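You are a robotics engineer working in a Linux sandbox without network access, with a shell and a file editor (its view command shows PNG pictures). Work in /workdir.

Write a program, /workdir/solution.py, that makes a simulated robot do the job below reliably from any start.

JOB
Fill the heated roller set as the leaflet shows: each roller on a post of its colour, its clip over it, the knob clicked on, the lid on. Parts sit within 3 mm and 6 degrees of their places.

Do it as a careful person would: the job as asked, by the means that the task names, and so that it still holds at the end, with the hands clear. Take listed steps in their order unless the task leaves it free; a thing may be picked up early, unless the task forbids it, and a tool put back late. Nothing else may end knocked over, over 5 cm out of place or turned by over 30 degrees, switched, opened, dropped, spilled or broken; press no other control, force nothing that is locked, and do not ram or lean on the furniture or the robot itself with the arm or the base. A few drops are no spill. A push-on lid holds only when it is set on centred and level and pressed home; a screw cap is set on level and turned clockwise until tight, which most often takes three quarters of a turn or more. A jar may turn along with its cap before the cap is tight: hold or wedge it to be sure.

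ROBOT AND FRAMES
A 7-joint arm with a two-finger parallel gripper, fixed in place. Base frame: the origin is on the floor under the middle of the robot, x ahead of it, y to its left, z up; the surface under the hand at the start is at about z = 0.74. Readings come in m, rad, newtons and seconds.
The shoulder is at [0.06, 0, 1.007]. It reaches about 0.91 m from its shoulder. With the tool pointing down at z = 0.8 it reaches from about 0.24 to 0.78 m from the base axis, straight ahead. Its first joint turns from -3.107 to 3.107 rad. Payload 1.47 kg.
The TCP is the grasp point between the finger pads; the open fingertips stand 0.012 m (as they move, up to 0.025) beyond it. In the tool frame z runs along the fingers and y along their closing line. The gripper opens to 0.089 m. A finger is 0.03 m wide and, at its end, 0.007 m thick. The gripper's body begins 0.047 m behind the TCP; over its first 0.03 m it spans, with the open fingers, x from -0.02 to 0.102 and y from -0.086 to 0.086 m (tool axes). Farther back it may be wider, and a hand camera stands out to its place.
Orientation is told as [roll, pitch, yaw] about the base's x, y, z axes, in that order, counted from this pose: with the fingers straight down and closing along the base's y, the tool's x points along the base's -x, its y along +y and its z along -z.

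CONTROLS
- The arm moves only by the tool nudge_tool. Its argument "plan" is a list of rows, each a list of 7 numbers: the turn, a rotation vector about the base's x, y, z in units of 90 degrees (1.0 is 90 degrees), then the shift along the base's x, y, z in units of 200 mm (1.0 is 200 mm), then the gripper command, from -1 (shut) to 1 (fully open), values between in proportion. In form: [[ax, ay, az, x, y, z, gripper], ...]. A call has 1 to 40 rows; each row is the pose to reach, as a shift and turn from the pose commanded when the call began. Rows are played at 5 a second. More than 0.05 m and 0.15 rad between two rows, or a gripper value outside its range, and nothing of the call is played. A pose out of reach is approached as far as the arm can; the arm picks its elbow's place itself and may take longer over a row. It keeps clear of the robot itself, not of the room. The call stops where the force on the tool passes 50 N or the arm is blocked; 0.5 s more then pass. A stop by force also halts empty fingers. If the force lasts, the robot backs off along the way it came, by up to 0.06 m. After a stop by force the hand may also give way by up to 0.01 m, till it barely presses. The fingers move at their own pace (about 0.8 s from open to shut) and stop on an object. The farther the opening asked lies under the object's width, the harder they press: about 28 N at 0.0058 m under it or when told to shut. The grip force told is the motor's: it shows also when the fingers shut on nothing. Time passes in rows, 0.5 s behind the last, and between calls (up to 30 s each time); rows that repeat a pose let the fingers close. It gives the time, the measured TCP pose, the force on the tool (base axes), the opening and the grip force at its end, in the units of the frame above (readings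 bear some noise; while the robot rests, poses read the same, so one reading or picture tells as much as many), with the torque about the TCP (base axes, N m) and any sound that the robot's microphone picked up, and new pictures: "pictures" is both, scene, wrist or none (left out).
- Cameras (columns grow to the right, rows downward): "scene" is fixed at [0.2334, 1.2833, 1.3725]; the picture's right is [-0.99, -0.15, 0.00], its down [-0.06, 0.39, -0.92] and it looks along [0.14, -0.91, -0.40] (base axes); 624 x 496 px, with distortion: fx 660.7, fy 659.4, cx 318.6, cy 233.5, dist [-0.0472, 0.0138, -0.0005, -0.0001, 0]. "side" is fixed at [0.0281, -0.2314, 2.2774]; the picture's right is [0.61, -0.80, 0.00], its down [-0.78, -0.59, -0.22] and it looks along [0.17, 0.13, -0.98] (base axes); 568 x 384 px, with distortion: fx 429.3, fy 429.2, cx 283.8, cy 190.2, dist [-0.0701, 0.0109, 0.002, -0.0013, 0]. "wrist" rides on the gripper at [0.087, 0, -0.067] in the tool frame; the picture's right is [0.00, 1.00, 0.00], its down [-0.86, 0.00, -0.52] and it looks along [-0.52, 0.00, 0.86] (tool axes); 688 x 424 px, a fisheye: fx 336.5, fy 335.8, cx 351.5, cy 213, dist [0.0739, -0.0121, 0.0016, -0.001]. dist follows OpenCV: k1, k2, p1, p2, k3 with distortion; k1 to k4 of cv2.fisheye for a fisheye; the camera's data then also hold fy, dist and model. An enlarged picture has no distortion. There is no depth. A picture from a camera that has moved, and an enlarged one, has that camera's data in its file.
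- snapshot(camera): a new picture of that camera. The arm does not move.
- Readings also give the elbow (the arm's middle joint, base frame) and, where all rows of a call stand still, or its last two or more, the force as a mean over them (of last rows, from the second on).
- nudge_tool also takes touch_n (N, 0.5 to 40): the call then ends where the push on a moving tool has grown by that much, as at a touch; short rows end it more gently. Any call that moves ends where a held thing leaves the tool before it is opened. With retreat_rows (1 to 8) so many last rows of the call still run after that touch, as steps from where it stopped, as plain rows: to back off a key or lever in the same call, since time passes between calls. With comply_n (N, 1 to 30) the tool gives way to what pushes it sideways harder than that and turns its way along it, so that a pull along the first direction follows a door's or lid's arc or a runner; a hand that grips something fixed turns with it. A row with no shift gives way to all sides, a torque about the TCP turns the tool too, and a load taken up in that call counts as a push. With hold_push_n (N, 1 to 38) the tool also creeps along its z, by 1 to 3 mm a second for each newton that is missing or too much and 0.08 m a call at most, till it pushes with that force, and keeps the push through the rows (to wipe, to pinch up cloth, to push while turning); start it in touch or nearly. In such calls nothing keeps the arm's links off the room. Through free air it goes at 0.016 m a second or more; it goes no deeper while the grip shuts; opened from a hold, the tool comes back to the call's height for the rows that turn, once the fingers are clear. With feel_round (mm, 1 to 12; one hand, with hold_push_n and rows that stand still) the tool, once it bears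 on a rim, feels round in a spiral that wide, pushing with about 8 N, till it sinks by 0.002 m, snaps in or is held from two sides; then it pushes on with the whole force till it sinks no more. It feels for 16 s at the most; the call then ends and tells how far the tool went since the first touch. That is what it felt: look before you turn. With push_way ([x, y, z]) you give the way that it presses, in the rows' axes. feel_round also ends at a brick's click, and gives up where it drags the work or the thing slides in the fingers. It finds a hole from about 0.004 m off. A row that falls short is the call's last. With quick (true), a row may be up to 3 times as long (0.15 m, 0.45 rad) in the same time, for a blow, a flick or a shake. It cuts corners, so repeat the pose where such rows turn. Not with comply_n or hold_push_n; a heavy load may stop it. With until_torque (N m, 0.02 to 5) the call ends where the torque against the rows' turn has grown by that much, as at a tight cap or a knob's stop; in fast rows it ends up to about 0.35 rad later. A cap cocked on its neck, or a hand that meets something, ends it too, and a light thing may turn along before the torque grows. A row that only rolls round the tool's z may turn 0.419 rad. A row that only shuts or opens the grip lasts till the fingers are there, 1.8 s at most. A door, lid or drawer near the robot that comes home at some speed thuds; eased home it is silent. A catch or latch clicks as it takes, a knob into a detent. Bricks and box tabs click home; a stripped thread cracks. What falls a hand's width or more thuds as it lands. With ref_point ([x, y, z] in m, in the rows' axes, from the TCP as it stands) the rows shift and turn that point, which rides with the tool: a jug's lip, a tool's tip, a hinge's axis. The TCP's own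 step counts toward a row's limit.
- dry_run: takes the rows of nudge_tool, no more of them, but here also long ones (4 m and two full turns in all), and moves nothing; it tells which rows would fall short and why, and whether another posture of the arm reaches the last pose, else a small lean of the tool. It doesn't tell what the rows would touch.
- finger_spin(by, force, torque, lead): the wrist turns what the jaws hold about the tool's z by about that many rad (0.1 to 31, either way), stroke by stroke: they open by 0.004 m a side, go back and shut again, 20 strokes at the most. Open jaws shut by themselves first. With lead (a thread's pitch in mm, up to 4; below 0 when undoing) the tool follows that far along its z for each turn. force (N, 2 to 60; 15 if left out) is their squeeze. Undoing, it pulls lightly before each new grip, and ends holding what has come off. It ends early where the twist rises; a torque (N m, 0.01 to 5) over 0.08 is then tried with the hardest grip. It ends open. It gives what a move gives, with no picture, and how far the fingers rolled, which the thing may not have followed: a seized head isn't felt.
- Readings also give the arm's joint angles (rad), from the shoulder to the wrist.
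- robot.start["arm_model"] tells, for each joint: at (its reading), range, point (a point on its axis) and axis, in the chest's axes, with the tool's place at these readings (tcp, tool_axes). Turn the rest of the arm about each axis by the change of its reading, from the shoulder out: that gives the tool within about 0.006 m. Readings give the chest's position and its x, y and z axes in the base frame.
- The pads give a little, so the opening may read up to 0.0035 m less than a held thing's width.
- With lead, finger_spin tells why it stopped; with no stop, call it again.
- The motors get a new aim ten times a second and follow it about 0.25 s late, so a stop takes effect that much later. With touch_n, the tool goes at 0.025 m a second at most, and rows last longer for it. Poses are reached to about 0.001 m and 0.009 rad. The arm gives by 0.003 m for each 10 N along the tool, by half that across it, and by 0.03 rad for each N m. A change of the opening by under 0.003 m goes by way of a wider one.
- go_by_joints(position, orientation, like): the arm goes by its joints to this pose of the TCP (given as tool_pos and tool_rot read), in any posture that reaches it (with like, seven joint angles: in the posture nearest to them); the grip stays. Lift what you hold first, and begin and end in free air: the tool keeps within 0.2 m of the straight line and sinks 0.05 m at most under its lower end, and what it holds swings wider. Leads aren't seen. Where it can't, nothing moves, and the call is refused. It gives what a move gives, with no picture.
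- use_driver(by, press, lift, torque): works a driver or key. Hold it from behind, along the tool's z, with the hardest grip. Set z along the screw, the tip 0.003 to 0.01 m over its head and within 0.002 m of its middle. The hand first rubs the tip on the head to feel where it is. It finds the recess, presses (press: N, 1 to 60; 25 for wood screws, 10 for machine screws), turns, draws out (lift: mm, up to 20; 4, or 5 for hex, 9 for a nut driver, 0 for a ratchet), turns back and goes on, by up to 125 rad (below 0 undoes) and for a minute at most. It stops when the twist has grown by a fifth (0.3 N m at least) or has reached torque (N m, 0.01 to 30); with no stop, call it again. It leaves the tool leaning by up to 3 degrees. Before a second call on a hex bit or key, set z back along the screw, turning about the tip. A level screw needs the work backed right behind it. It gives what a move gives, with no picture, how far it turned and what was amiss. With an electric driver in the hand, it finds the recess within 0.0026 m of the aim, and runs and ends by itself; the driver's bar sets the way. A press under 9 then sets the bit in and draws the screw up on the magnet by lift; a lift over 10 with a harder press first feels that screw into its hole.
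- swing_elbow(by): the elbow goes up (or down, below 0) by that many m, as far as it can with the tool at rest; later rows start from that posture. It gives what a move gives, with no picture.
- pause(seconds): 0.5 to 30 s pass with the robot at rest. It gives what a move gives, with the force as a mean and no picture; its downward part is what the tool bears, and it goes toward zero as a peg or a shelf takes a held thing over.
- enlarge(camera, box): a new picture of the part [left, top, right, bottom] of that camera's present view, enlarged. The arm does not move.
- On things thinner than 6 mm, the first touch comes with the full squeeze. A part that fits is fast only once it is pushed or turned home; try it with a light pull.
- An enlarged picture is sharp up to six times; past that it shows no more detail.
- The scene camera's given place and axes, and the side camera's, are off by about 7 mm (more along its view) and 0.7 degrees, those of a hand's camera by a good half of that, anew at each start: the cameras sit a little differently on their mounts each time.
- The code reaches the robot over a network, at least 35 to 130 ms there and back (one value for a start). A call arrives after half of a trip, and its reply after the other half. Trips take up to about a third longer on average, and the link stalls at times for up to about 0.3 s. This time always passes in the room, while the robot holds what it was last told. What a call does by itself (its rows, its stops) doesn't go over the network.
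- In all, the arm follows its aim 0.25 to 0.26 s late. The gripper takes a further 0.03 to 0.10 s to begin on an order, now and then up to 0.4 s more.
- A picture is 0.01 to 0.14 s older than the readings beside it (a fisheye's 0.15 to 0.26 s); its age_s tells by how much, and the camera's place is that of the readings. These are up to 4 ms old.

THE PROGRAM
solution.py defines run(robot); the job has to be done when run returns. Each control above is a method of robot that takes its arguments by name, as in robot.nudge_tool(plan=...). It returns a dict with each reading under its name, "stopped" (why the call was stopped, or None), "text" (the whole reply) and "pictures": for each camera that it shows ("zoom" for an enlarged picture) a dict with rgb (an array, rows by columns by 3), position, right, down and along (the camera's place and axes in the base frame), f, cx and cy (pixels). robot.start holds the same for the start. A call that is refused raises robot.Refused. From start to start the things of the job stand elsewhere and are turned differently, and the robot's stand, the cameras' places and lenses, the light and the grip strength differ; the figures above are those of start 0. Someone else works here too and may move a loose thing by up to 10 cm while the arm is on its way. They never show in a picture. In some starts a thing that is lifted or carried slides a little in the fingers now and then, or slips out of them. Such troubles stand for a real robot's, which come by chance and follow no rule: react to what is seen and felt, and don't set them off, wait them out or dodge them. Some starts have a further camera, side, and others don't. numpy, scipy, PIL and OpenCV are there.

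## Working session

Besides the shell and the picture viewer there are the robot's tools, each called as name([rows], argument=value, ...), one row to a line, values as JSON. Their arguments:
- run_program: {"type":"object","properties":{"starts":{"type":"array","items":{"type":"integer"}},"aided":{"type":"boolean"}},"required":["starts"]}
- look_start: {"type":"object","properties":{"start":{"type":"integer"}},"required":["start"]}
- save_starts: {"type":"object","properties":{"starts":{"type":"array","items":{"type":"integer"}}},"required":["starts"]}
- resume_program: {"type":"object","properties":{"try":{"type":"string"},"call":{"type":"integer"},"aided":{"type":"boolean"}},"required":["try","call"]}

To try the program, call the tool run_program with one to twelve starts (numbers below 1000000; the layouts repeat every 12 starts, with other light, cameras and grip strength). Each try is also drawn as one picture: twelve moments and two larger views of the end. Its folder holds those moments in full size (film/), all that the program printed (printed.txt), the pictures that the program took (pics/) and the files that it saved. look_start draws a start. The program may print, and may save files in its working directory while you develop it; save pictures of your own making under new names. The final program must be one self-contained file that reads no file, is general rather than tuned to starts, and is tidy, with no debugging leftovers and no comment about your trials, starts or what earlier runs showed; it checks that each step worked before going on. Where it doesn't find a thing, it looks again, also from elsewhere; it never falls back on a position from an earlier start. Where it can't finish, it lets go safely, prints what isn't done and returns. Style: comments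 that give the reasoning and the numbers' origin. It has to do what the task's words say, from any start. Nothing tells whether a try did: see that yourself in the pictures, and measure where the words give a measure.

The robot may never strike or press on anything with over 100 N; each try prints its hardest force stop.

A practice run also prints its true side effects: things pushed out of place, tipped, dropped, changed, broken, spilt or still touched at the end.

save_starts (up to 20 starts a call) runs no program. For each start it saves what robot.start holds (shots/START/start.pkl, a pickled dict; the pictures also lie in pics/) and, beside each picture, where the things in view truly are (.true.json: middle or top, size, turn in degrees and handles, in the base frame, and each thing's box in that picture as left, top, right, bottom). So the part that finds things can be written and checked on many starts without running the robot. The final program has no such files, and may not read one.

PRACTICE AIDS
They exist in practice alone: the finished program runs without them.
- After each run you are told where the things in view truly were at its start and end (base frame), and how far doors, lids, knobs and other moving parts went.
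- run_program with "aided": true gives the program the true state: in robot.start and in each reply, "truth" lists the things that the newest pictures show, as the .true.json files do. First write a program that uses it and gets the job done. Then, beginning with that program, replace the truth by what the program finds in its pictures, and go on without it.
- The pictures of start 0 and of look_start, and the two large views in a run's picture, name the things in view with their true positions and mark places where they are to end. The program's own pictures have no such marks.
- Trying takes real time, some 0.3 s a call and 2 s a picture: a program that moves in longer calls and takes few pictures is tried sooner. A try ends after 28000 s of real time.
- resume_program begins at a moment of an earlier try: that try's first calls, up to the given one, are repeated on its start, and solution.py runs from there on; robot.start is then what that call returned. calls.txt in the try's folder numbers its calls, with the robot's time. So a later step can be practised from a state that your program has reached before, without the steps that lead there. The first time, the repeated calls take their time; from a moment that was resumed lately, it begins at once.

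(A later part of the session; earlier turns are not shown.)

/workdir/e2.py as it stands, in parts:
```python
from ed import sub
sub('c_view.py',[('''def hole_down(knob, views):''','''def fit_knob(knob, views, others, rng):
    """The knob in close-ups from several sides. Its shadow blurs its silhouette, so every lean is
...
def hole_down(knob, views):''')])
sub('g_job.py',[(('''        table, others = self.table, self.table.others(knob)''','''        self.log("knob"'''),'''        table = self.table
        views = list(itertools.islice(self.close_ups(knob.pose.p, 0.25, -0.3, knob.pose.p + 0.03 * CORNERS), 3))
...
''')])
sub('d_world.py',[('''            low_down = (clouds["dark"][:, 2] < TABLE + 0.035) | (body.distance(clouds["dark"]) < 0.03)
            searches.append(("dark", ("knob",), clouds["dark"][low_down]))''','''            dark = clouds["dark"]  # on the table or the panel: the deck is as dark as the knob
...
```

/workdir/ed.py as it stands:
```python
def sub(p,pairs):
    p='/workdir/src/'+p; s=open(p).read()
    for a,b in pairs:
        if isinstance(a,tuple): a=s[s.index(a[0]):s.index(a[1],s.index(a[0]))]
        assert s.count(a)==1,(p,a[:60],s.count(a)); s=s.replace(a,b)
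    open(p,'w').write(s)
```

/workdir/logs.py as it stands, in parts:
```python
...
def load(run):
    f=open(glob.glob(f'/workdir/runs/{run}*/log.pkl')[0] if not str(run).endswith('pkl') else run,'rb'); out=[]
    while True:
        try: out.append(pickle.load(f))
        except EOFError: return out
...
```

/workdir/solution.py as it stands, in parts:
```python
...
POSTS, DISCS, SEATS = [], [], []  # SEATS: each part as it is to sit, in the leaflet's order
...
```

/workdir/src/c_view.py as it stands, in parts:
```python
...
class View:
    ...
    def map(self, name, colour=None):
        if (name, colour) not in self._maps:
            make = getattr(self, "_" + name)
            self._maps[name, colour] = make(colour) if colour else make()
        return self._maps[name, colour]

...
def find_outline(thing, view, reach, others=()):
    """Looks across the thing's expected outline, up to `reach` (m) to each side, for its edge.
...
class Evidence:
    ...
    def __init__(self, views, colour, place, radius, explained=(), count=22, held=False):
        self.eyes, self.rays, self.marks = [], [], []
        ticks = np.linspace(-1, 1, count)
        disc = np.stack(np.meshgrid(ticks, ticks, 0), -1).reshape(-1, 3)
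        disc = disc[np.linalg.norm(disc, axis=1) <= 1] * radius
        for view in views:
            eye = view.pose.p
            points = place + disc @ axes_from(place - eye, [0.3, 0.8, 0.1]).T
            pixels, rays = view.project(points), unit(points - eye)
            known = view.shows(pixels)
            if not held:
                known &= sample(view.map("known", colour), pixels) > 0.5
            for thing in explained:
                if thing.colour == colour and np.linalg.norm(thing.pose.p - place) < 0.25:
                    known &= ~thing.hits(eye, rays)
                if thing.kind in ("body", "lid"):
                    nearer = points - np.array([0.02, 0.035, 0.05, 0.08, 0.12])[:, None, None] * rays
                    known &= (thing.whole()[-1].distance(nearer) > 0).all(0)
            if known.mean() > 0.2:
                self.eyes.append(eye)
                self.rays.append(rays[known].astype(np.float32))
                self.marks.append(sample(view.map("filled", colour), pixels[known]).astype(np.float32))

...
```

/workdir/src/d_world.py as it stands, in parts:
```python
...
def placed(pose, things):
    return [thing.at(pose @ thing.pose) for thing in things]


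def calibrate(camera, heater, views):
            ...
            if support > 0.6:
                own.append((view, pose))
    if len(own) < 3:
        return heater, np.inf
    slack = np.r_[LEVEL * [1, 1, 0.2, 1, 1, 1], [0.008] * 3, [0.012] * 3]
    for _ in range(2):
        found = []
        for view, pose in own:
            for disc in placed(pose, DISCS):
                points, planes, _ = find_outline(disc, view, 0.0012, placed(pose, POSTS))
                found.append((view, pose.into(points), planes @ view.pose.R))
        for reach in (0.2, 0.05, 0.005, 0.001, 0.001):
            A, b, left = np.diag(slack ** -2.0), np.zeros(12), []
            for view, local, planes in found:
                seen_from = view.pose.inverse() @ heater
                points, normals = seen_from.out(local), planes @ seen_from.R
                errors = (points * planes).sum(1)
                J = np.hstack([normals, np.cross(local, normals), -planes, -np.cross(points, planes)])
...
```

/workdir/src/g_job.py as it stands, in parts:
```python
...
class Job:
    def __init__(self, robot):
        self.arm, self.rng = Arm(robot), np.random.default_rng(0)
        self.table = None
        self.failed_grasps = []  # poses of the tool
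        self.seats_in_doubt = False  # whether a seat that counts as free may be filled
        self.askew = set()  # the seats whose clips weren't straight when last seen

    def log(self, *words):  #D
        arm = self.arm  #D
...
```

```bash
cd /workdir && python - <<'E'
from ed import sub
sub('g_job.py',[('''were't''','''were't''')] if False else [('''        self.askew = set()  # the seats whose clips weren't straight when last seen

    def log''','''        self.askew = set()  # the seats whose clips weren't straight when last seen
    def log''')])
sub('c_view.py',[('''        disc = np.stack(np.meshgrid(ticks, ticks, 0), -1).reshape(-1, 3)
        disc = disc[np.linalg.norm(disc, axis=1) <= 1] * radius
''','''        square = np.stack(np.meshgrid(ticks, ticks, 0), -1).reshape(-1, 3)
        patch = square[np.linalg.norm(square, axis=1) <= 1] * radius
'''),('points = place + disc @ axes_from','points = place + patch @ axes_from')])
sub('d_world.py',[('''            for disc in placed(pose, DISCS):
                points, planes, _ = find_outline(disc, view''','''            for mark in placed(pose, DISCS):
                points, planes, _ = find_outline(mark, view''')])
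E
./build.sh final && python - <<'E'
import ast,re,collections
src=open('/workdir/solution.py').read(); t=ast.parse(src)
words=collections.Counter(re.findall(r'[A-Za-z_]\w*',src))
names=set()
for n in ast.walk(t):
    if isinstance(n,(ast.FunctionDef,ast.ClassDef)): names.add(n.name)
    if isinstance(n,ast.Name) and isinstance(n.ctx,ast.Store): names.add(n.id)
    if isinstance(n,ast.Attribute) and isinstance(n.ctx,ast.Store): names.add(n.attr)
print('once:',[n for n in names if words[n]<2])
for f in ast.walk(t):
    if isinstance(f,ast.FunctionDef):
        st={n.id for n in ast.walk(f) if isinstance(n,ast.Name) and isinstance(n.ctx,ast.Store)}|{a.arg for a in f.args.args}
        ld={n.id for n in ast.walk(f) if isinstance(n,ast.Name) and isinstance(n.ctx,ast.Load)}
        u=st-ld-{'_','self'}
        if u: print(f.name,u)
print(max(map(len,src.splitlines())), '\n\n\n\n' in src, re.findall(r'open\(|pickle|print\(.*|#D|\.log\(|truth',src))
E
md5sum solution.py
```

```text
once: ['__matmul__', '_filled', '_clear', '_known', '_tint', '_grey', '_mask', '__str__', '_smooth']
side_radius {'z'}
127 False ['.log(', '.log(', 'print("Stopped:", trouble)', 'print("Not done: " + ", ".join(f"{name} ({count})" for name, count in left.items()) if left else "All done.")']
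5b05ff44a7c65b0a4115dae237612ac5  solution.py
```

run_program(starts=[60,61,62,63,64,65])

```text
start 60: the program ran to its end; ended at 895 s after 587 calls; force stops 0; side effects: none; picture: runs/035_start60/film.png
truly, at the start (base frame, m): roller heater middle [0.393, -0.057, 0.79], turned 65.0 degrees; small heated roller middle [0.314, 0.38, 0.779], turned -59.0 degrees; small roller clip middle [0.251, -0.304, 0.768], turned 120.0 degrees; small heated roller middle [0.413, 0.221, 0.779], turned -169.0 degrees; small roller clip middle [0.368, -0.4, 0.776], turned -19.0 degrees; small heated roller middle [0.306, 0.184, 0.779], turned 97.0 degrees; small roller clip middle [0.647, -0.186, 0.752], turned -30.0 degrees; medium heated roller middle [0.71, 0.309, 0.771], turned -179.0 degrees; medium roller clip middle [0.447, -0.399, 0.776], turned -48.0 degrees; medium heated roller middle [0.274, 0.079, 0.754], turned -35.0 degrees; medium roller clip middle [0.458, -0.594, 0.768], turned -84.0 degrees; medium heated roller middle [0.482, 0.237, 0.779], turned 17.0 degrees; medium roller clip middle [0.347, -0.53, 0.768], turned -176.0 degrees; large heated roller middle [0.613, 0.28, 0.779], turned 70.0 degrees; large roller clip middle [0.458, 0.475, 0.768], turned -28.0 degrees; large heated roller middle [0.541, 0.451, 0.757], turned 179.0 degrees
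truly, at the end (base frame, m): roller heater middle [0.393, -0.057, 0.79], turned 65.0 degrees; small heated roller middle [0.393, -0.123, 0.819], turned 135.0 degrees; small roller clip middle [0.391, -0.122, 0.816], turned 65.0 degrees; small heated roller middle [0.418, -0.068, 0.819], turned 147.0 degrees; small roller clip middle [0.416, -0.067, 0.816], turned 66.0 degrees; small heated roller middle [0.443, -0.014, 0.819], turned 55.0 degrees; small roller clip middle [0.441, -0.014, 0.816], turned -114.0 degrees; medium heated roller middle [0.403, 0.004, 0.819], turned -131.0 degrees; medium roller clip middle [0.374, -0.049, 0.816], turned 65.0 degrees; medium heated roller middle [0.353, -0.104, 0.819], turned 72.0 degrees; medium roller clip middle [0.401, 0.005, 0.816], turned 65.0 degrees; medium heated roller middle [0.377, -0.05, 0.819], turned -8.0 degrees; medium roller clip middle [0.35, -0.103, 0.816], turned 65.0 degrees; large heated roller middle [0.357, 0.025, 0.819], turned 96.0 degrees; large roller clip middle [0.305, -0.083, 0.816], turned 66.0 degrees; large heated roller middle [0.307, -0.083, 0.819], turned 21.0 degrees
All done.

start 61: the program ran to its end; ended at 941 s after 608 calls; force stops 0; side effects: none; picture: runs/035_start61/film.png
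truly, at the start (base frame, m): roller heater middle [0.432, 0.305, 0.79], turned -38.0 degrees; small heated roller middle [0.106, 0.636, 0.771], turned 128.0 degrees; small roller clip middle [0.615, 0.002, 0.776], turned 124.0 degrees; small heated roller middle [0.11, 0.454, 0.779], turned 24.0 degrees; small roller clip middle [0.549, 0.218, 0.752], turned 49.0 degrees; small heated roller middle [0.075, 0.39, 0.771], turned -108.0 degrees; small roller clip middle [0.457, -0.01, 0.768], turned 142.0 degrees; medium heated roller middle [0.229, 0.494, 0.779], turned 129.0 degrees; medium roller clip middle [0.808, -0.029, 0.755], turned -153.0 degrees; medium heated roller middle [-0.022, 0.559, 0.771], turned 84.0 degrees; medium roller clip middle [0.396, 0.078, 0.768], turned 142.0 degrees; medium heated roller middle [0.096, 0.694, 0.771], turned -66.0 degrees; medium roller clip middle [0.686, -0.139, 0.755], turned -83.0 degrees; large heated roller middle [0.345, 0.553, 0.779], turned 42.0 degrees; large roller clip middle [0.227, 0.26, 0.757], turned -132.0 degrees; large heated roller middle [0.244, 0.648, 0.779], turned 174.0 degrees
truly, at the end (base frame, m): roller heater middle [0.432, 0.305, 0.79], turned -38.0 degrees; small heated roller middle [0.462, 0.246, 0.819], turned 63.0 degrees; small roller clip middle [0.369, 0.321, 0.816], turned -39.0 degrees; small heated roller middle [0.415, 0.282, 0.819], turned -42.0 degrees; small roller clip middle [0.465, 0.248, 0.816], turned -39.0 degrees; small heated roller middle [0.368, 0.32, 0.819], turned -166.0 degrees; small roller clip middle [0.416, 0.284, 0.816], turned -38.0 degrees; medium heated roller middle [0.442, 0.318, 0.819], turned 89.0 degrees; medium roller clip middle [0.397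, 0.359, 0.816], turned 141.0 degrees; medium heated roller middle [0.49, 0.28, 0.819], turned 4.0 degrees; medium roller clip middle [0.444, 0.32, 0.816], turned -38.0 degrees; medium heated roller middle [0.396, 0.356, 0.819], turned -52.0 degrees; medium roller clip middle [0.493, 0.284, 0.816], turned 142.0 degrees; large heated roller middle [0.474, 0.358, 0.819], turned 21.0 degrees; large roller clip middle [0.429, 0.399, 0.816], turned 141.0 degrees; large heated roller middle [0.522, 0.32, 0.819], turned 135.0 degrees
All done.

start 62: the program ran to its end; ended at 917 s after 594 calls; force stops 0; side effects: none; picture: runs/035_start62/film.png
truly, at the start (base frame, m): roller heater middle [0.493, -0.049, 0.79], turned -91.0 degrees; small heated roller middle [0.282, 0.228, 0.771], turned -74.0 degrees; small roller clip middle [0.268, -0.335, 0.768], turned -25.0 degrees; small heated roller middle [0.265, 0.016, 0.771], turned 20.0 degrees; small roller clip middle [0.33, -0.444, 0.776], turned -152.0 degrees; small heated roller middle [0.488, 0.445, 0.771], turned -153.0 degrees; small roller clip middle [0.485, -0.56, 0.752], turned 173.0 degrees; medium heated roller middle [0.665, 0.303, 0.754], turned -86.0 degrees; medium roller clip middle [0.303, -0.095, 0.768], turned 56.0 degrees; medium heated roller middle [0.668, 0.235, 0.771], turned -40.0 degrees; medium roller clip middle [0.273, -0.428, 0.768], turned 89.0 degrees; medium heated roller middle [0.587, 0.08, 0.772], turned 141.0 degrees; medium roller clip middle [0.572, -0.233, 0.776], turned -113.0 degrees; large heated roller middle [0.721, 0.309, 0.771], turned 12.0 degrees; large roller clip middle [0.422, 0.084, 0.772], turned 154.0 degrees; large heated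 roller middle [0.305, 0.445, 0.771], turned -93.0 degrees
truly, at the end (base frame, m): roller heater middle [0.493, -0.05, 0.79], turned -91.0 degrees; small heated roller middle [0.464, -0.049, 0.819], turned -107.0 degrees; small roller clip middle [0.467, -0.111, 0.816], turned -91.0 degrees; small heated roller middle [0.464, -0.11, 0.819], turned -110.0 degrees; small roller clip middle [0.466, -0.049, 0.816], turned -92.0 degrees; small heated roller middle [0.466, 0.01, 0.819], turned 166.0 degrees; small roller clip middle [0.469, 0.01, 0.816], turned 86.0 degrees; medium heated roller middle [0.509, -0.11, 0.819], turned 9.0 degrees; medium roller clip middle [0.511, -0.111, 0.816], turned -92.0 degrees; medium heated roller middle [0.509, -0.05, 0.819], turned -104.0 degrees; medium roller clip middle [0.512, -0.05, 0.816], turned -91.0 degrees; medium heated roller middle [0.51, 0.01, 0.819], turned -138.0 degrees; medium roller clip middle [0.512, 0.009, 0.816], turned -90.0 degrees; large heated roller middle [0.559, -0.111, 0.819], turned 11.0 degrees; large roller clip middle [0.563, -0.112, 0.816], turned -90.0 degrees; large heated roller middle [0.562, 0.009, 0.819], turned -124.0 degrees
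All done.

start 63: the program ran to its end; ended at 873 s after 569 calls; force stops 0; side effects: none; picture: runs/035_start63/film.png
truly, at the start (base frame, m): roller heater middle [0.523, 0.347, 0.79], turned 36.0 degrees; small heated roller middle [0.285, 0.644, 0.779], turned -136.0 degrees; small roller clip middle [0.368, 0.215, 0.768], turned -64.0 degrees; small heated roller middle [0.284, 0.259, 0.771], turned -40.0 degrees; small roller clip middle [0.729, -0.075, 0.776], turned -163.0 degrees; small heated roller middle [0.179, 0.757, 0.771], turned 121.0 degrees; small roller clip middle [0.787, -0.085, 0.752], turned -144.0 degrees; medium heated roller middle [0.187, 0.424, 0.779], turned 41.0 degrees; medium roller clip middle [0.622, 0.026, 0.776], turned 149.0 degrees; medium heated roller middle [0.369, 0.706, 0.754], turned -46.0 degrees; medium roller clip middle [0.309, 0.307, 0.768], turned 88.0 degrees; medium heated roller middle [0.033, 0.619, 0.771], turned 175.0 degrees; medium roller clip middle [0.492, 0.158, 0.768], turned 162.0 degrees; large heated roller middle [0.307, 0.414, 0.779], turned 47.0 degrees; large roller clip middle [0.414, 0.629, 0.768], turned -163.0 degrees; large heated roller middle [0.132, 0.532, 0.779], turned 175.0 degrees
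truly, at the end (base frame, m): roller heater middle [0.523, 0.347, 0.79], turned 37.0 degrees; small heated roller middle [0.587, 0.36, 0.819], turned 173.0 degrees; small roller clip middle [0.538, 0.325, 0.816], turned 36.0 degrees; small heated roller middle [0.539, 0.324, 0.819], turned -72.0 degrees; small roller clip middle [0.49, 0.292, 0.816], turned 36.0 degrees; small heated roller middle [0.492, 0.289, 0.819], turned 127.0 degrees; small roller clip middle [0.586, 0.362, 0.816], turned -144.0 degrees; medium heated roller middle [0.513, 0.361, 0.819], turned -12.0 degrees; medium roller clip middle [0.463, 0.326, 0.816], turned 36.0 degrees; medium heated roller middle [0.56, 0.396, 0.819], turned -158.0 degrees; medium roller clip middle [0.511, 0.362, 0.816], turned 36.0 degrees; medium heated roller middle [0.464, 0.325, 0.819], turned 171.0 degrees; medium roller clip middle [0.559, 0.398, 0.816], turned 37.0 degrees; large heated roller middle [0.434, 0.366, 0.819], turned 49.0 degrees; large roller clip middle [0.528, 0.441, 0.816], turned 36.0 degrees; large heated roller middle [0.482, 0.402, 0.819], turned 165.0 degrees
All done.

start 64: the program ran to its end; ended at 934 s after 623 calls; force stops 0; side effects: none; picture: runs/035_start64/film.png
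truly, at the start (base frame, m): roller heater middle [0.521, 0.313, 0.79], turned 42.0 degrees; small heated roller middle [0.389, 0.216, 0.771], turned 132.0 degrees; small roller clip middle [0.91, -0.062, 0.768], turned -117.0 degrees; small heated roller middle [0.211, 0.659, 0.771], turned -110.0 degrees; small roller clip middle [0.827, -0.148, 0.768], turned -63.0 degrees; small heated roller middle [0.267, 0.37, 0.779], turned 164.0 degrees; small roller clip middle [0.619, 0.152, 0.776], turned 150.0 degrees; medium heated roller middle [0.107, 0.583, 0.771], turned 72.0 degrees; medium roller clip middle [0.717, 0.175, 0.776], turned -103.0 degrees; medium heated roller middle [0.548, 0.508, 0.771], turned -145.0 degrees; medium roller clip middle [0.477, 0.143, 0.768], turned 62.0 degrees; medium heated roller middle [0.196, 0.598, 0.779], turned -146.0 degrees; medium roller clip middle [0.67, 0.108, 0.776], turned -164.0 degrees; large heated roller middle [0.276, 0.523, 0.779], turned -72.0 degrees; large roller clip middle [0.476, 0.675, 0.768], turned -106.0 degrees; large heated roller middle [0.368, 0.643, 0.779], turned -78.0 degrees
truly, at the end (base frame, m): roller heater middle [0.521, 0.313, 0.79], turned 42.0 degrees; small heated roller middle [0.54, 0.292, 0.819], turned 127.0 degrees; small roller clip middle [0.495, 0.255, 0.816], turned 42.0 degrees; small heated roller middle [0.585, 0.332, 0.819], turned -121.0 degrees; small roller clip middle [0.584, 0.333, 0.816], turned 43.0 degrees; small heated roller middle [0.495, 0.252, 0.819], turned 114.0 degrees; small roller clip middle [0.538, 0.294, 0.816], turned 42.0 degrees; medium heated roller middle [0.554, 0.365, 0.819], turned 50.0 degrees; medium roller clip middle [0.552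, 0.367, 0.816], turned 40.0 degrees; medium heated roller middle [0.465, 0.285, 0.819], turned -112.0 degrees; medium roller clip middle [0.464, 0.287, 0.816], turned 42.0 degrees; medium heated roller middle [0.51, 0.326, 0.819], turned -159.0 degrees; medium roller clip middle [0.508, 0.327, 0.816], turned 40.0 degrees; large heated roller middle [0.431, 0.323, 0.819], turned -51.0 degrees; large roller clip middle [0.518, 0.405, 0.816], turned 41.0 degrees; large heated roller middle [0.52, 0.403, 0.819], turned -123.0 degrees
All done.

start 65: the program ran to its end; ended at 966 s after 630 calls; force stops 0; side effects: none; picture: runs/035_start65/film.png
truly, at the start (base frame, m): roller heater middle [0.411, 0.283, 0.79], turned -131.0 degrees; small heated roller middle [0.16, 0.517, 0.779], turned 35.0 degrees; small roller clip middle [0.663, -0.105, 0.776], turned 15.0 degrees; small heated roller middle [0.003, 0.465, 0.771], turned -130.0 degrees; small roller clip middle [0.535, 0.214, 0.752], turned 25.0 degrees; small heated roller middle [0.281, 0.622, 0.779], turned -169.0 degrees; small roller clip middle [0.577, 0.019, 0.776], turned 48.0 degrees; medium heated roller middle [0.078, 0.53, 0.779], turned -3.0 degrees; medium roller clip middle [0.699, -0.177, 0.768], turned -98.0 degrees; medium heated roller middle [0.242, 0.377, 0.779], turned -134.0 degrees; medium roller clip middle [0.661, 0.247, 0.776], turned 22.0 degrees; medium heated roller middle [0.159, 0.396, 0.779], turned -33.0 degrees; medium roller clip middle [0.611, 0.09, 0.776], turned 21.0 degrees; large heated roller middle [0.069, 0.388, 0.757], turned -39.0 degrees; large roller clip middle [0.207, 0.767, 0.768], turned 144.0 degrees; large heated roller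 middle [0.228, 0.496, 0.779], turned 179.0 degrees
truly, at the end (base frame, m): roller heater middle [0.411, 0.283, 0.79], turned -131.0 degrees; small heated roller middle [0.39, 0.302, 0.819], turned 28.0 degrees; small roller clip middle [0.353, 0.255, 0.816], turned -130.0 degrees; small heated roller middle [0.429, 0.347, 0.819], turned -144.0 degrees; small roller clip middle [0.43, 0.345, 0.816], turned 49.0 degrees; small heated roller middle [0.351, 0.256, 0.819], turned 176.0 degrees; small roller clip middle [0.392, 0.301, 0.816], turned -131.0 degrees; medium heated roller middle [0.385, 0.227, 0.819], turned -71.0 degrees; medium roller clip middle [0.426, 0.27, 0.816], turned -131.0 degrees; medium heated roller middle [0.424, 0.272, 0.819], turned -141.0 degrees; medium roller clip middle [0.465, 0.317, 0.816], turned -131.0 degrees; medium heated roller middle [0.463, 0.318, 0.819], turned -50.0 degrees; medium roller clip middle [0.386, 0.225, 0.816], turned -131.0 degrees; large heated roller middle [0.424, 0.193, 0.819], turned -100.0 degrees; large roller clip middle [0.427, 0.191, 0.816], turned -131.0 degrees; large heated roller middle [0.463, 0.238, 0.819], turned -164.0 degrees
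All done.
```

```bash
cd /workdir && ls runs/035_start60 && ls runs/035_start60/pics | tail -8 && cat > u43.py <<'E'
import sys,glob,cv2,numpy as np
ims=[]
for d in sorted(glob.glob(f'runs/{sys.argv[1]}_*')):
    im=cv2.imread(d+'/film.png')[600:,640:].copy()
    cv2.putText(im,d[-7:],(5,20),0,0.7,(0,0,255),2); ims.append(im)
cv2.imwrite('v/a.png',np.vstack([np.hstack(ims[i:i+2]) for i in range(0,len(ims),2)]))
E
python u43.py 035
```

```text
calls.txt
film
film.png
pics
printed.txt
solution.py
615_zoom.json
615_zoom.png
616_zoom.json
616_zoom.png
621_zoom.json
621_zoom.png
628_wrist.json
628_wrist.png
```

View /workdir/v/a.png

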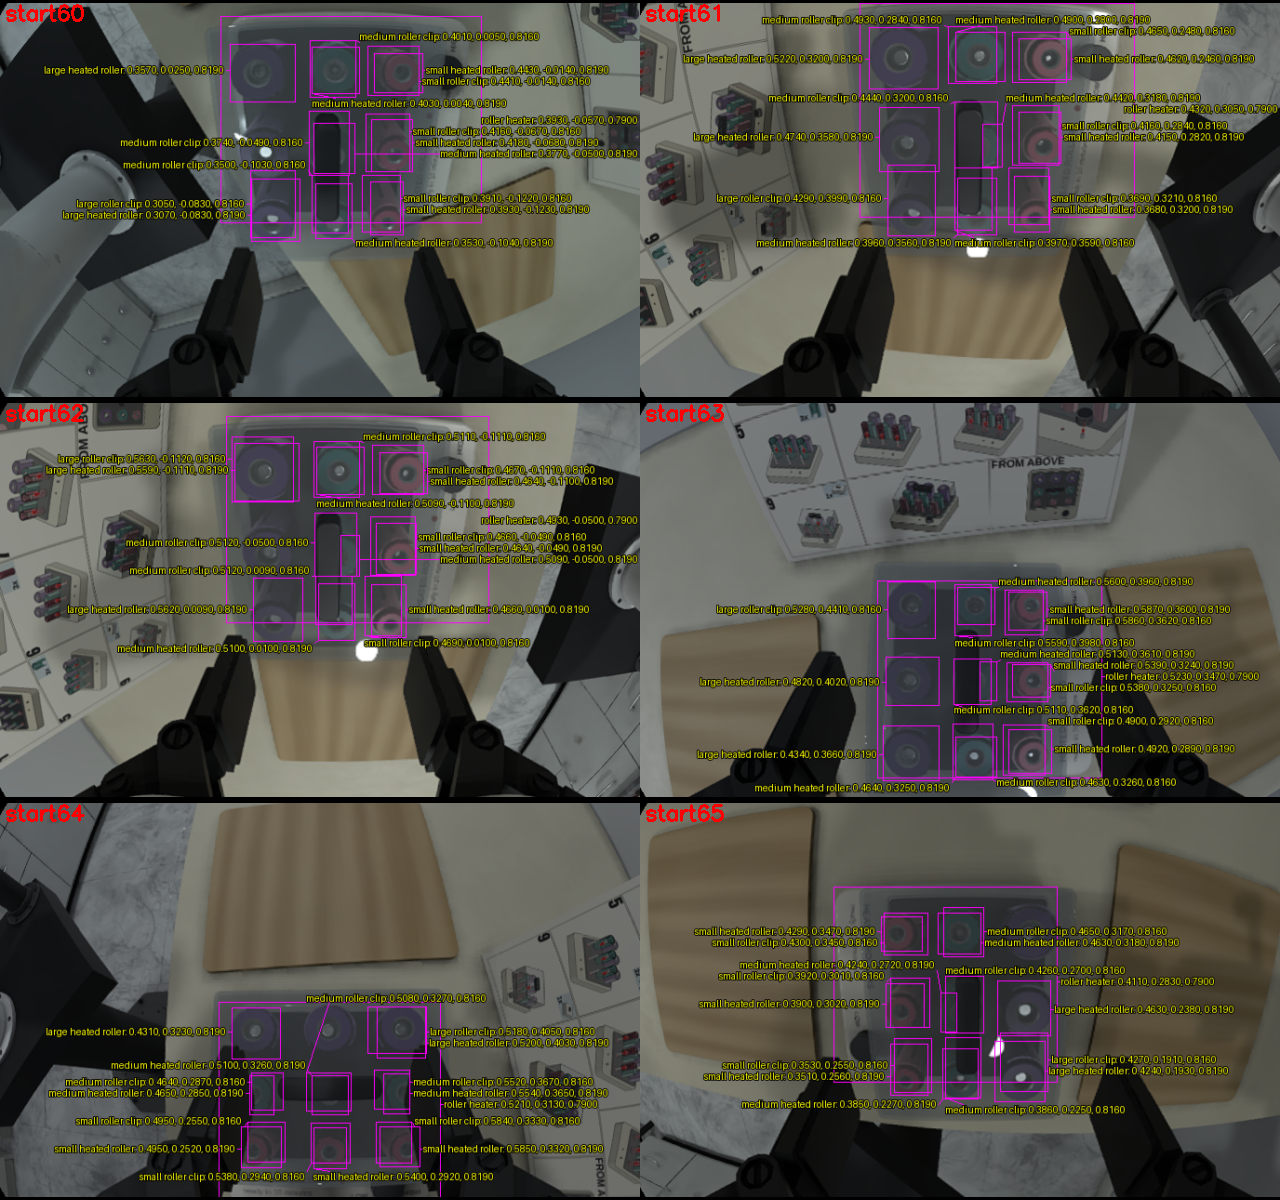

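run_program(starts=[66,67,68,69,70,71])

```text
start 66: the program ran to its end; ended at 905 s after 589 calls; force stops 0; side effects: none; picture: runs/036_start66/film.png
truly, at the start (base frame, m): roller heater middle [0.528, 0.394, 0.79], turned -46.0 degrees; small heated roller middle [0.456, 0.505, 0.77], turned -98.0 degrees; small roller clip middle [0.827, 0.023, 0.776], turned 26.0 degrees; small heated roller middle [0.261, 0.397, 0.779], turned 30.0 degrees; small roller clip middle [0.465, 0.166, 0.768], turned 102.0 degrees; small heated roller middle [0.464, 0.774, 0.771], turned 103.0 degrees; small roller clip middle [0.653, 0.279, 0.768], turned -130.0 degrees; medium heated roller middle [0.44, 0.239, 0.771], turned -122.0 degrees; medium roller clip middle [0.656, -0.011, 0.776], turned 80.0 degrees; medium heated roller middle [0.346, 0.568, 0.779], turned -168.0 degrees; medium roller clip middle [0.598, 0.199, 0.755], turned -40.0 degrees; medium heated roller middle [0.223, 0.806, 0.771], turned -33.0 degrees; medium roller clip middle [0.71, -0.131, 0.755], turned 143.0 degrees; large heated roller middle [0.318, 0.275, 0.771], turned 18.0 degrees; large roller clip middle [0.154, 0.503, 0.776], turned -115.0 degrees; large heated roller middle [0.153, 0.705, 0.771], turned 132.0 degrees
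truly, at the end (base frame, m): roller heater middle [0.528, 0.395, 0.79], turned -46.0 degrees; small heated roller middle [0.465, 0.418, 0.819], turned -27.0 degrees; small roller clip middle [0.466, 0.42, 0.816], turned -45.0 degrees; small heated roller middle [0.507, 0.375, 0.819], turned -17.0 degrees; small roller clip middle [0.552, 0.335, 0.816], turned -45.0 degrees; small heated roller middle [0.55, 0.333, 0.819], turned 83.0 degrees; small roller clip middle [0.509, 0.377, 0.816], turned -48.0 degrees; medium heated roller middle [0.498, 0.45, 0.819], turned -115.0 degrees; medium roller clip middle [0.541, 0.409, 0.816], turned -46.0 degrees; medium heated roller middle [0.54, 0.406, 0.819], turned -174.0 degrees; medium roller clip middle [0.499, 0.453, 0.816], turned 136.0 degrees; medium heated roller middle [0.582, 0.364, 0.819], turned -38.0 degrees; medium roller clip middle [0.585, 0.366, 0.816], turned -46.0 degrees; large heated roller middle [0.576, 0.442, 0.819], turned 70.0 degrees; large roller clip middle [0.537, 0.487, 0.816], turned -46.0 degrees; large heated roller middle [0.534, 0.484, 0.819], turned 81.0 degrees
All done.

start 67: the program ran to its end; ended at 749 s after 498 calls; force stops 0; side effects: none; picture: runs/036_start67/film.png
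truly, at the start (base frame, m): roller heater middle [0.363, 0.266, 0.79], turned -141.0 degrees; small heated roller middle [0.001, 0.662, 0.771], turned 146.0 degrees; small roller clip middle [0.616, 0.032, 0.776], turned 127.0 degrees; small heated roller middle [0.03, 0.518, 0.779], turned -178.0 degrees; small roller clip middle [0.64, -0.143, 0.768], turned -9.0 degrees; small heated roller middle [0.056, 0.411, 0.771], turned 82.0 degrees; small roller clip middle [0.494, 0.371, 0.768], turned -55.0 degrees; medium heated roller middle [0.339, 0.675, 0.771], turned 79.0 degrees; medium roller clip middle [0.566, -0.077, 0.776], turned -97.0 degrees; medium heated roller middle [-0.077, 0.584, 0.771], turned -35.0 degrees; medium roller clip middle [0.475, -0.028, 0.768], turned -118.0 degrees; medium heated roller middle [0.123, 0.47, 0.779], turned -36.0 degrees; medium roller clip middle [0.595, 0.326, 0.755], turned -56.0 degrees; large heated roller middle [0.398, 0.478, 0.771], turned 124.0 degrees; large roller clip middle [0.247, 0.783, 0.768], turned 114.0 degrees; large heated roller middle [0.165, 0.311, 0.771], turned 155.0 degrees
truly, at the end (base frame, m): roller heater middle [0.362, 0.265, 0.79], turned -141.0 degrees; small heated roller middle [0.001, 0.662, 0.771], turned 146.0 degrees; small roller clip middle [0.616, 0.032, 0.776], turned 127.0 degrees; small heated roller middle [0.03, 0.518, 0.779], turned -178.0 degrees; small roller clip middle [0.64, -0.143, 0.768], turned -9.0 degrees; small heated roller middle [0.056, 0.411, 0.771], turned 82.0 degrees; small roller clip middle [0.494, 0.371, 0.768], turned -55.0 degrees; medium heated roller middle [0.339, 0.675, 0.771], turned 79.0 degrees; medium roller clip middle [0.566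, -0.077, 0.776], turned -97.0 degrees; medium heated roller middle [-0.077, 0.584, 0.771], turned -35.0 degrees; medium roller clip middle [0.475, -0.028, 0.768], turned -118.0 degrees; medium heated roller middle [0.123, 0.47, 0.779], turned -36.0 degrees; medium roller clip middle [0.595, 0.326, 0.755], turned -56.0 degrees; large heated roller middle [0.452, 0.251, 0.819], turned 84.0 degrees; large roller clip middle [0.284, 0.803, 0.757], turned 117.0 degrees; large heated roller middle [0.406, 0.213, 0.819], turned 150.0 degrees
Stopped: a purple clip couldn't be put on
Not done: purple clip (1), teal roller (3), teal clip (3), pink roller (3), pink clip (3), knob (1), lid (1)

start 68: the program ran to its end; ended at 921 s after 611 calls; force stops 0; side effects: none; picture: runs/036_start68/film.png
truly, at the start (base frame, m): roller heater middle [0.451, 0.359, 0.79], turned 59.0 degrees; small heated roller middle [0.153, 0.46, 0.779], turned 49.0 degrees; small roller clip middle [0.517, 0.119, 0.776], turned 113.0 degrees; small heated roller middle [0.184, 0.529, 0.779], turned 21.0 degrees; small roller clip middle [0.74, -0.052, 0.768], turned -151.0 degrees; small heated roller middle [0.166, 0.65, 0.779], turned -141.0 degrees; small roller clip middle [0.38, 0.206, 0.768], turned -162.0 degrees; medium heated roller middle [0.127, 0.745, 0.771], turned 130.0 degrees; medium roller clip middle [0.305, 0.264, 0.768], turned -179.0 degrees; medium heated roller middle [0.241, 0.603, 0.779], turned 139.0 degrees; medium roller clip middle [0.459, 0.062, 0.768], turned -118.0 degrees; medium heated roller middle [0.121, 0.494, 0.779], turned -133.0 degrees; medium roller clip middle [0.575, 0.005, 0.776], turned -149.0 degrees; large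 heated roller middle [0.055, 0.738, 0.771], turned -128.0 degrees; large roller clip middle [0.432, 0.53, 0.757], turned -127.0 degrees; large heated roller middle [0.023, 0.674, 0.771], turned -103.0 degrees
truly, at the end (base frame, m): roller heater middle [0.451, 0.359, 0.79], turned 59.0 degrees; small heated roller middle [0.507, 0.396, 0.819], turned -8.0 degrees; small roller clip middle [0.473, 0.346, 0.816], turned 59.0 degrees; small heated roller middle [0.475, 0.344, 0.819], turned -35.0 degrees; small roller clip middle [0.505, 0.397, 0.816], turned 59.0 degrees; small heated roller middle [0.444, 0.293, 0.819], turned -163.0 degrees; small roller clip middle [0.441, 0.295, 0.816], turned 58.0 degrees; medium heated roller middle [0.406, 0.316, 0.819], turned 138.0 degrees; medium roller clip middle [0.434, 0.37, 0.816], turned 59.0 degrees; medium heated roller middle [0.468, 0.42, 0.819], turned 141.0 degrees; medium roller clip middle [0.466, 0.421, 0.816], turned 59.0 degrees; medium heated roller middle [0.436, 0.368, 0.819], turned -158.0 degrees; medium roller clip middle [0.403, 0.317, 0.816], turned 59.0 degrees; large heated roller middle [0.362, 0.342, 0.819], turned 150.0 degrees; large roller clip middle [0.358, 0.344, 0.816], turned -121.0 degrees; large heated roller middle [0.424, 0.445, 0.819], turned -137.0 degrees
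All done.

start 69: the program ran to its end; ended at 951 s after 618 calls; force stops 0; side effects: none; picture: runs/036_start69/film.png
truly, at the start (base frame, m): roller heater middle [0.414, -0.155, 0.79], turned -93.0 degrees; small heated roller middle [0.423, 0.265, 0.779], turned 79.0 degrees; small roller clip middle [0.474, -0.677, 0.768], turned 30.0 degrees; small heated roller middle [0.263, 0.05, 0.771], turned 103.0 degrees; small roller clip middle [0.382, -0.437, 0.776], turned 108.0 degrees; small heated roller middle [0.33, -0.012, 0.771], turned -75.0 degrees; small roller clip middle [0.3, -0.653, 0.768], turned -50.0 degrees; medium heated roller middle [0.606, -0.12, 0.771], turned -99.0 degrees; medium roller clip middle [0.481, -0.346, 0.776], turned -125.0 degrees; medium heated roller middle [0.449, 0.347, 0.771], turned 27.0 degrees; medium roller clip middle [0.456, -0.507, 0.776], turned -11.0 degrees; medium heated roller middle [0.724, 0.199, 0.771], turned 144.0 degrees; medium roller clip middle [0.44, -0.433, 0.776], turned 54.0 degrees; large heated roller middle [0.425, 0.072, 0.779], turned 91.0 degrees; large roller clip middle [0.275, 0.207, 0.757], turned 0.0 degrees; large heated roller middle [0.486, 0.283, 0.779], turned 8.0 degrees
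truly, at the end (base frame, m): roller heater middle [0.414, -0.155, 0.79], turned -93.0 degrees; small heated roller middle [0.383, -0.213, 0.819], turned -14.0 degrees; small roller clip middle [0.39, -0.094, 0.816], turned -93.0 degrees; small heated roller middle [0.388, -0.094, 0.819], turned -160.0 degrees; small roller clip middle [0.387, -0.153, 0.816], turned -93.0 degrees; small heated roller middle [0.385, -0.153, 0.819], turned -107.0 degrees; small roller clip middle [0.385, -0.214, 0.816], turned -94.0 degrees; medium heated roller middle [0.431, -0.156, 0.819], turned -138.0 degrees; medium roller clip middle [0.434, -0.156, 0.816], turned -93.0 degrees; medium heated roller middle [0.434, -0.095, 0.819], turned -24.0 degrees; medium roller clip middle [0.436, -0.095, 0.816], turned -93.0 degrees; medium heated roller middle [0.428, -0.216, 0.819], turned 137.0 degrees; medium roller clip middle [0.431, -0.215, 0.816], turned -92.0 degrees; large heated roller middle [0.481, -0.158, 0.819], turned 42.0 degrees; large roller clip middle [0.488, -0.099, 0.816], turned -93.0 degrees; large heated roller middle [0.479, -0.217, 0.819], turned -77.0 degrees
All done.

start 70: the program ran to its end; ended at 918 s after 599 calls; force stops 0; side effects: none; picture: runs/036_start70/film.png
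truly, at the start (base frame, m): roller heater middle [0.487, -0.1, 0.79], turned -88.0 degrees; small heated roller middle [0.32, 0.307, 0.779], turned -120.0 degrees; small roller clip middle [0.398, -0.6, 0.768], turned -41.0 degrees; small heated roller middle [0.334, 0.403, 0.771], turned 74.0 degrees; small roller clip middle [0.406, -0.509, 0.776], turned 99.0 degrees; small heated roller middle [0.286, -0.004, 0.771], turned 70.0 degrees; small roller clip middle [0.437, -0.234, 0.752], turned -10.0 degrees; medium heated roller middle [0.436, 0.435, 0.771], turned 96.0 degrees; medium roller clip middle [0.493, -0.241, 0.768], turned -5.0 degrees; medium heated roller middle [0.419, 0.193, 0.779], turned 101.0 degrees; medium roller clip middle [0.339, -0.077, 0.768], turned 164.0 degrees; medium heated roller middle [0.262, 0.218, 0.771], turned -77.0 degrees; medium roller clip middle [0.418, -0.367, 0.776], turned 27.0 degrees; large heated roller middle [0.31, 0.088, 0.779], turned -41.0 degrees; large roller clip middle [0.578, 0.293, 0.776], turned 118.0 degrees; large heated roller middle [0.488, 0.221, 0.779], turned -174.0 degrees
truly, at the end (base frame, m): roller heater middle [0.486, -0.1, 0.79], turned -88.0 degrees; small heated roller middle [0.458, -0.101, 0.819], turned 178.0 degrees; small roller clip middle [0.46, -0.101, 0.816], turned -88.0 degrees; small heated roller middle [0.456, -0.041, 0.819], turned 46.0 degrees; small roller clip middle [0.459, -0.042, 0.816], turned -86.0 degrees; small heated roller middle [0.46, -0.161, 0.819], turned -47.0 degrees; small roller clip middle [0.461, -0.16, 0.816], turned 91.0 degrees; medium heated roller middle [0.505, -0.159, 0.819], turned 24.0 degrees; medium roller clip middle [0.505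, -0.099, 0.816], turned -88.0 degrees; medium heated roller middle [0.503, -0.099, 0.819], turned 32.0 degrees; medium roller clip middle [0.504, -0.039, 0.816], turned -88.0 degrees; medium heated roller middle [0.501, -0.039, 0.819], turned -99.0 degrees; medium roller clip middle [0.509, -0.158, 0.816], turned -88.0 degrees; large heated roller middle [0.556, -0.158, 0.819], turned -23.0 degrees; large roller clip middle [0.56, -0.157, 0.816], turned -88.0 degrees; large heated roller middle [0.552, -0.037, 0.819], turned 138.0 degrees
All done.

start 71: the program ran to its end; ended at 1029 s after 661 calls; force stops 0; side effects: none; picture: runs/036_start71/film.png
truly, at the start (base frame, m): roller heater middle [0.476, 0.266, 0.79], turned -46.0 degrees; small heated roller middle [0.359, 0.51, 0.779], turned 49.0 degrees; small roller clip middle [0.488, -0.052, 0.752], turned 125.0 degrees; small heated roller middle [0.308, 0.305, 0.771], turned -82.0 degrees; small roller clip middle [0.428, 0.106, 0.768], turned 24.0 degrees; small heated roller middle [0.144, 0.404, 0.779], turned 137.0 degrees; small roller clip middle [0.404, 0.038, 0.768], turned 129.0 degrees; medium heated roller middle [0.165, 0.291, 0.771], turned 64.0 degrees; medium roller clip middle [0.813, -0.086, 0.755], turned -144.0 degrees; medium heated roller middle [0.128, 0.613, 0.771], turned 19.0 degrees; medium roller clip middle [0.661, -0.015, 0.776], turned -143.0 degrees; medium heated roller middle [0.437, 0.56, 0.755], turned -47.0 degrees; medium roller clip middle [0.684, 0.254, 0.768], turned 62.0 degrees; large heated roller middle [0.026, 0.414, 0.771], turned 121.0 degrees; large roller clip middle [0.374, 0.445, 0.776], turned 146.0 degrees; large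 heated roller middle [0.317, 0.617, 0.779], turned -166.0 degrees
truly, at the end (base frame, m): roller heater middle [0.476, 0.266, 0.79], turned -46.0 degrees; small heated roller middle [0.414, 0.29, 0.819], turned 42.0 degrees; small roller clip middle [0.416, 0.291, 0.816], turned 135.0 degrees; small heated roller middle [0.456, 0.246, 0.819], turned -105.0 degrees; small roller clip middle [0.498, 0.204, 0.816], turned -47.0 degrees; small heated roller middle [0.497, 0.203, 0.819], turned 59.0 degrees; small roller clip middle [0.457, 0.247, 0.816], turned -46.0 degrees; medium heated roller middle [0.489, 0.278, 0.819], turned -4.0 degrees; medium roller clip middle [0.532, 0.236, 0.816], turned 134.0 degrees; medium heated roller middle [0.447, 0.322, 0.819], turned 3.0 degrees; medium roller clip middle [0.449, 0.325, 0.816], turned -46.0 degrees; medium heated roller middle [0.529, 0.234, 0.819], turned -144.0 degrees; medium roller clip middle [0.491, 0.28, 0.816], turned -46.0 degrees; large heated roller middle [0.566, 0.27, 0.819], turned -110.0 degrees; large roller clip middle [0.57, 0.274, 0.816], turned -46.0 degrees; large heated roller middle [0.483, 0.356, 0.819], turned 164.0 degrees
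All done.
```

```bash
cd /workdir && python - <<'E'
import json,glob,numpy as np
for f in sorted(glob.glob('runs/036_start67/pics/*.json')):
    j=json.load(open(f)); n=int(f.split('/')[-1][:3])
    p=np.array(j['position']); a=np.array(j['along']); g=p+a*(0.77-p[2])/a[2]
    if n>150 and n<330: print(f.split('/')[-1][:-5],np.round(p,2),np.round(g[:2],2),end=' | ')
E
echo; awk '{printf "%s:%s%s ",$1,substr($4,1,1),($1%10==0?"("$2")":"")}' runs/036_start67/calls.txt | cut -c 900-2200
```

```text
151_zoom [0.53 0.48 0.9 ] [0.47 0.44] | 158_wrist [0.35 0.28 1.  ] [0.44 0.17] | 159_zoom [0.35 0.28 1.  ] [0.44 0.17] | 168_zoom [0.41 0.21 1.04] [0.43 0.19] | 169_zoom [0.41 0.21 1.04] [0.43 0.19] | 174_zoom [0.1  0.39 0.91] [0.19 0.39] | 180_wrist [0.06 0.42 1.14] [0.05 0.38] | 183_wrist [0.17 0.51 1.14] [0.12 0.37] | 186_wrist [0.28 0.47 1.14] [0.23 0.33] | 190_wrist [0.31 0.34 1.14] [0.29 0.29] | 195_zoom [0.12 0.52 0.91] [0.17 0.45] | 206_zoom [0.45 0.25 1.04] [0.42 0.26] | 207_zoom [0.45 0.25 1.04] [0.42 0.26] | 211_zoom [0.45 0.25 1.04] [0.44 0.22] | 212_zoom [0.45 0.25 1.04] [0.44 0.22] | 216_zoom [0.45 0.25 1.04] [0.46 0.28] | 217_zoom [0.45 0.25 1.04] [0.46 0.28] | 220_zoom [0.36 0.18 1.04] [0.37 0.21] | 221_zoom [0.36 0.18 1.04] [0.37 0.21] | 225_zoom [0.36 0.18 1.04] [0.33 0.19] | 226_zoom [0.36 0.18 1.04] [0.33 0.19] | 230_zoom [0.36 0.18 1.04] [0.39 0.16] | 231_zoom [0.36 0.18 1.04] [0.39 0.16] | 235_wrist [0.26 0.37 1.14] [0.21 0.32] | 239_wrist [0.39 0.4  1.14] [0.28 0.3 ] | 242_wrist [0.48 0.32 1.14] [0.37 0.21] | 245_wrist [0.44 0.18 1.14] [0.39 0.13] | 252_zoom [0.25 0.79 0.95] [0.29 0.81] | 260_wrist [0.07 0.63 1.14] [0.1  0.74] | 263_wrist [0.17 0.73 1.14] [0.17 0.74] | 267_wrist [0.29 0.71 1.14] [0.29 0.71] | 270_wrist [0.33 0.57 1.14] [0.35 0.68] | 275_zoom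 [0.39 0.59 0.86] [0.35 0.49] | 284_wrist [0.43 0.31 1.04] [0.53 0.07] | 285_zoom [0.43 0.31 1.04] [0.53 0.07] | 295_zoom [0.45 0.25 1.04] [0.44 0.28] | 296_zoom [0.45 0.25 1.04] [0.44 0.28] | 300_wrist [0.1  0.63 1.14] [0.14 0.76] | 303_wrist [0.2  0.73 1.14] [0.21 0.76] | 306_wrist [0.32 0.7  1.14] [0.32 0.73] | 310_wrist [0.35 0.56 1.14] [0.39 0.69] | 315_wrist [0.1  0.63 1.14] [0.14 0.76] | 318_wrist [0.2  0.73 1.14] [0.21 0.76] | 321_wrist [0.32 0.7  1.14] [0.32 0.73] | 324_wrist [0.35 0.56 1.14] [0.39 0.69] | 
52:p 153:s 154:g 155:p 156:s 157:g 158:p 159:s 160:g(266.8) 161:p 162:s 163:g 164:p 165:n 166:p 167:e 168:n 169:n 170:n(285.1) 171:g 172:n 173:g 174:p 175:n 176:p 177:e 178:e 179:g 180:p(301.1) 181:e 182:e 183:g 184:g 185:p 186:e 187:e 188:g 189:p 190:e(312.7) 191:e 192:g 193:p 194:e 195:e 196:g 197:g 198:p 199:e 200:e(325.2) 201:n 202:g 203:p 204:s 205:g 206:p 207:s 208:g 209:p 210:s(337.9) 211:g 212:p 213:s 214:g 215:g 216:p 217:n 218:p 219:e 220:n(358.6) 221:n 222:n 223:n 224:n 225:g 226:p 227:s 228:g 229:p 230:s(372.3) 231:g 232:p 233:s 234:g 235:p 236:s 237:g 238:p 239:n 240:p(391.9) 241:e 242:n 243:n 244:n 245:g 246:p 247:g 248:p 249:s 250:e(405.7) 251:n 252:n 253:n 254:n 255:g 256:p 257:n 258:p 259:e 260:e(437.0) 261:n 262:g 263:p 264:s 265:g 266:p 267:s 268:g 269:p 270:s(448.4) 271:g 272:p 273:s 274:n 275:g 276:g 277:p 278:s 279:g 280:p(463.6) 281:s 282:g 283:p 284:s 285:g 286:p 287:s 288:n 289:g 290:g(476.7) 291:p 292:s 293:g 294:p 295:s 296:g 297:p 298:s 299:g 300:p(487.9) 301:s 302:n 303:g 304:g 305:p 306:s 307:g 308:p 309:s 310:g(501.0) 311:p 312:s 313:g 314:p 315:s 316:n 317:g 318:g 319:p 320:s(514.1) 321:g 322:p 323:s 324:g 325:p 326:s 327:g 328:p 329:s 330:n(528.5) 331:g 332:g 333:p 334:s 335:g 336:p 337:s 338:g 339:p 340:s(540.6) 341:g 342:p 343:s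 344:n 345:g 346:g
```

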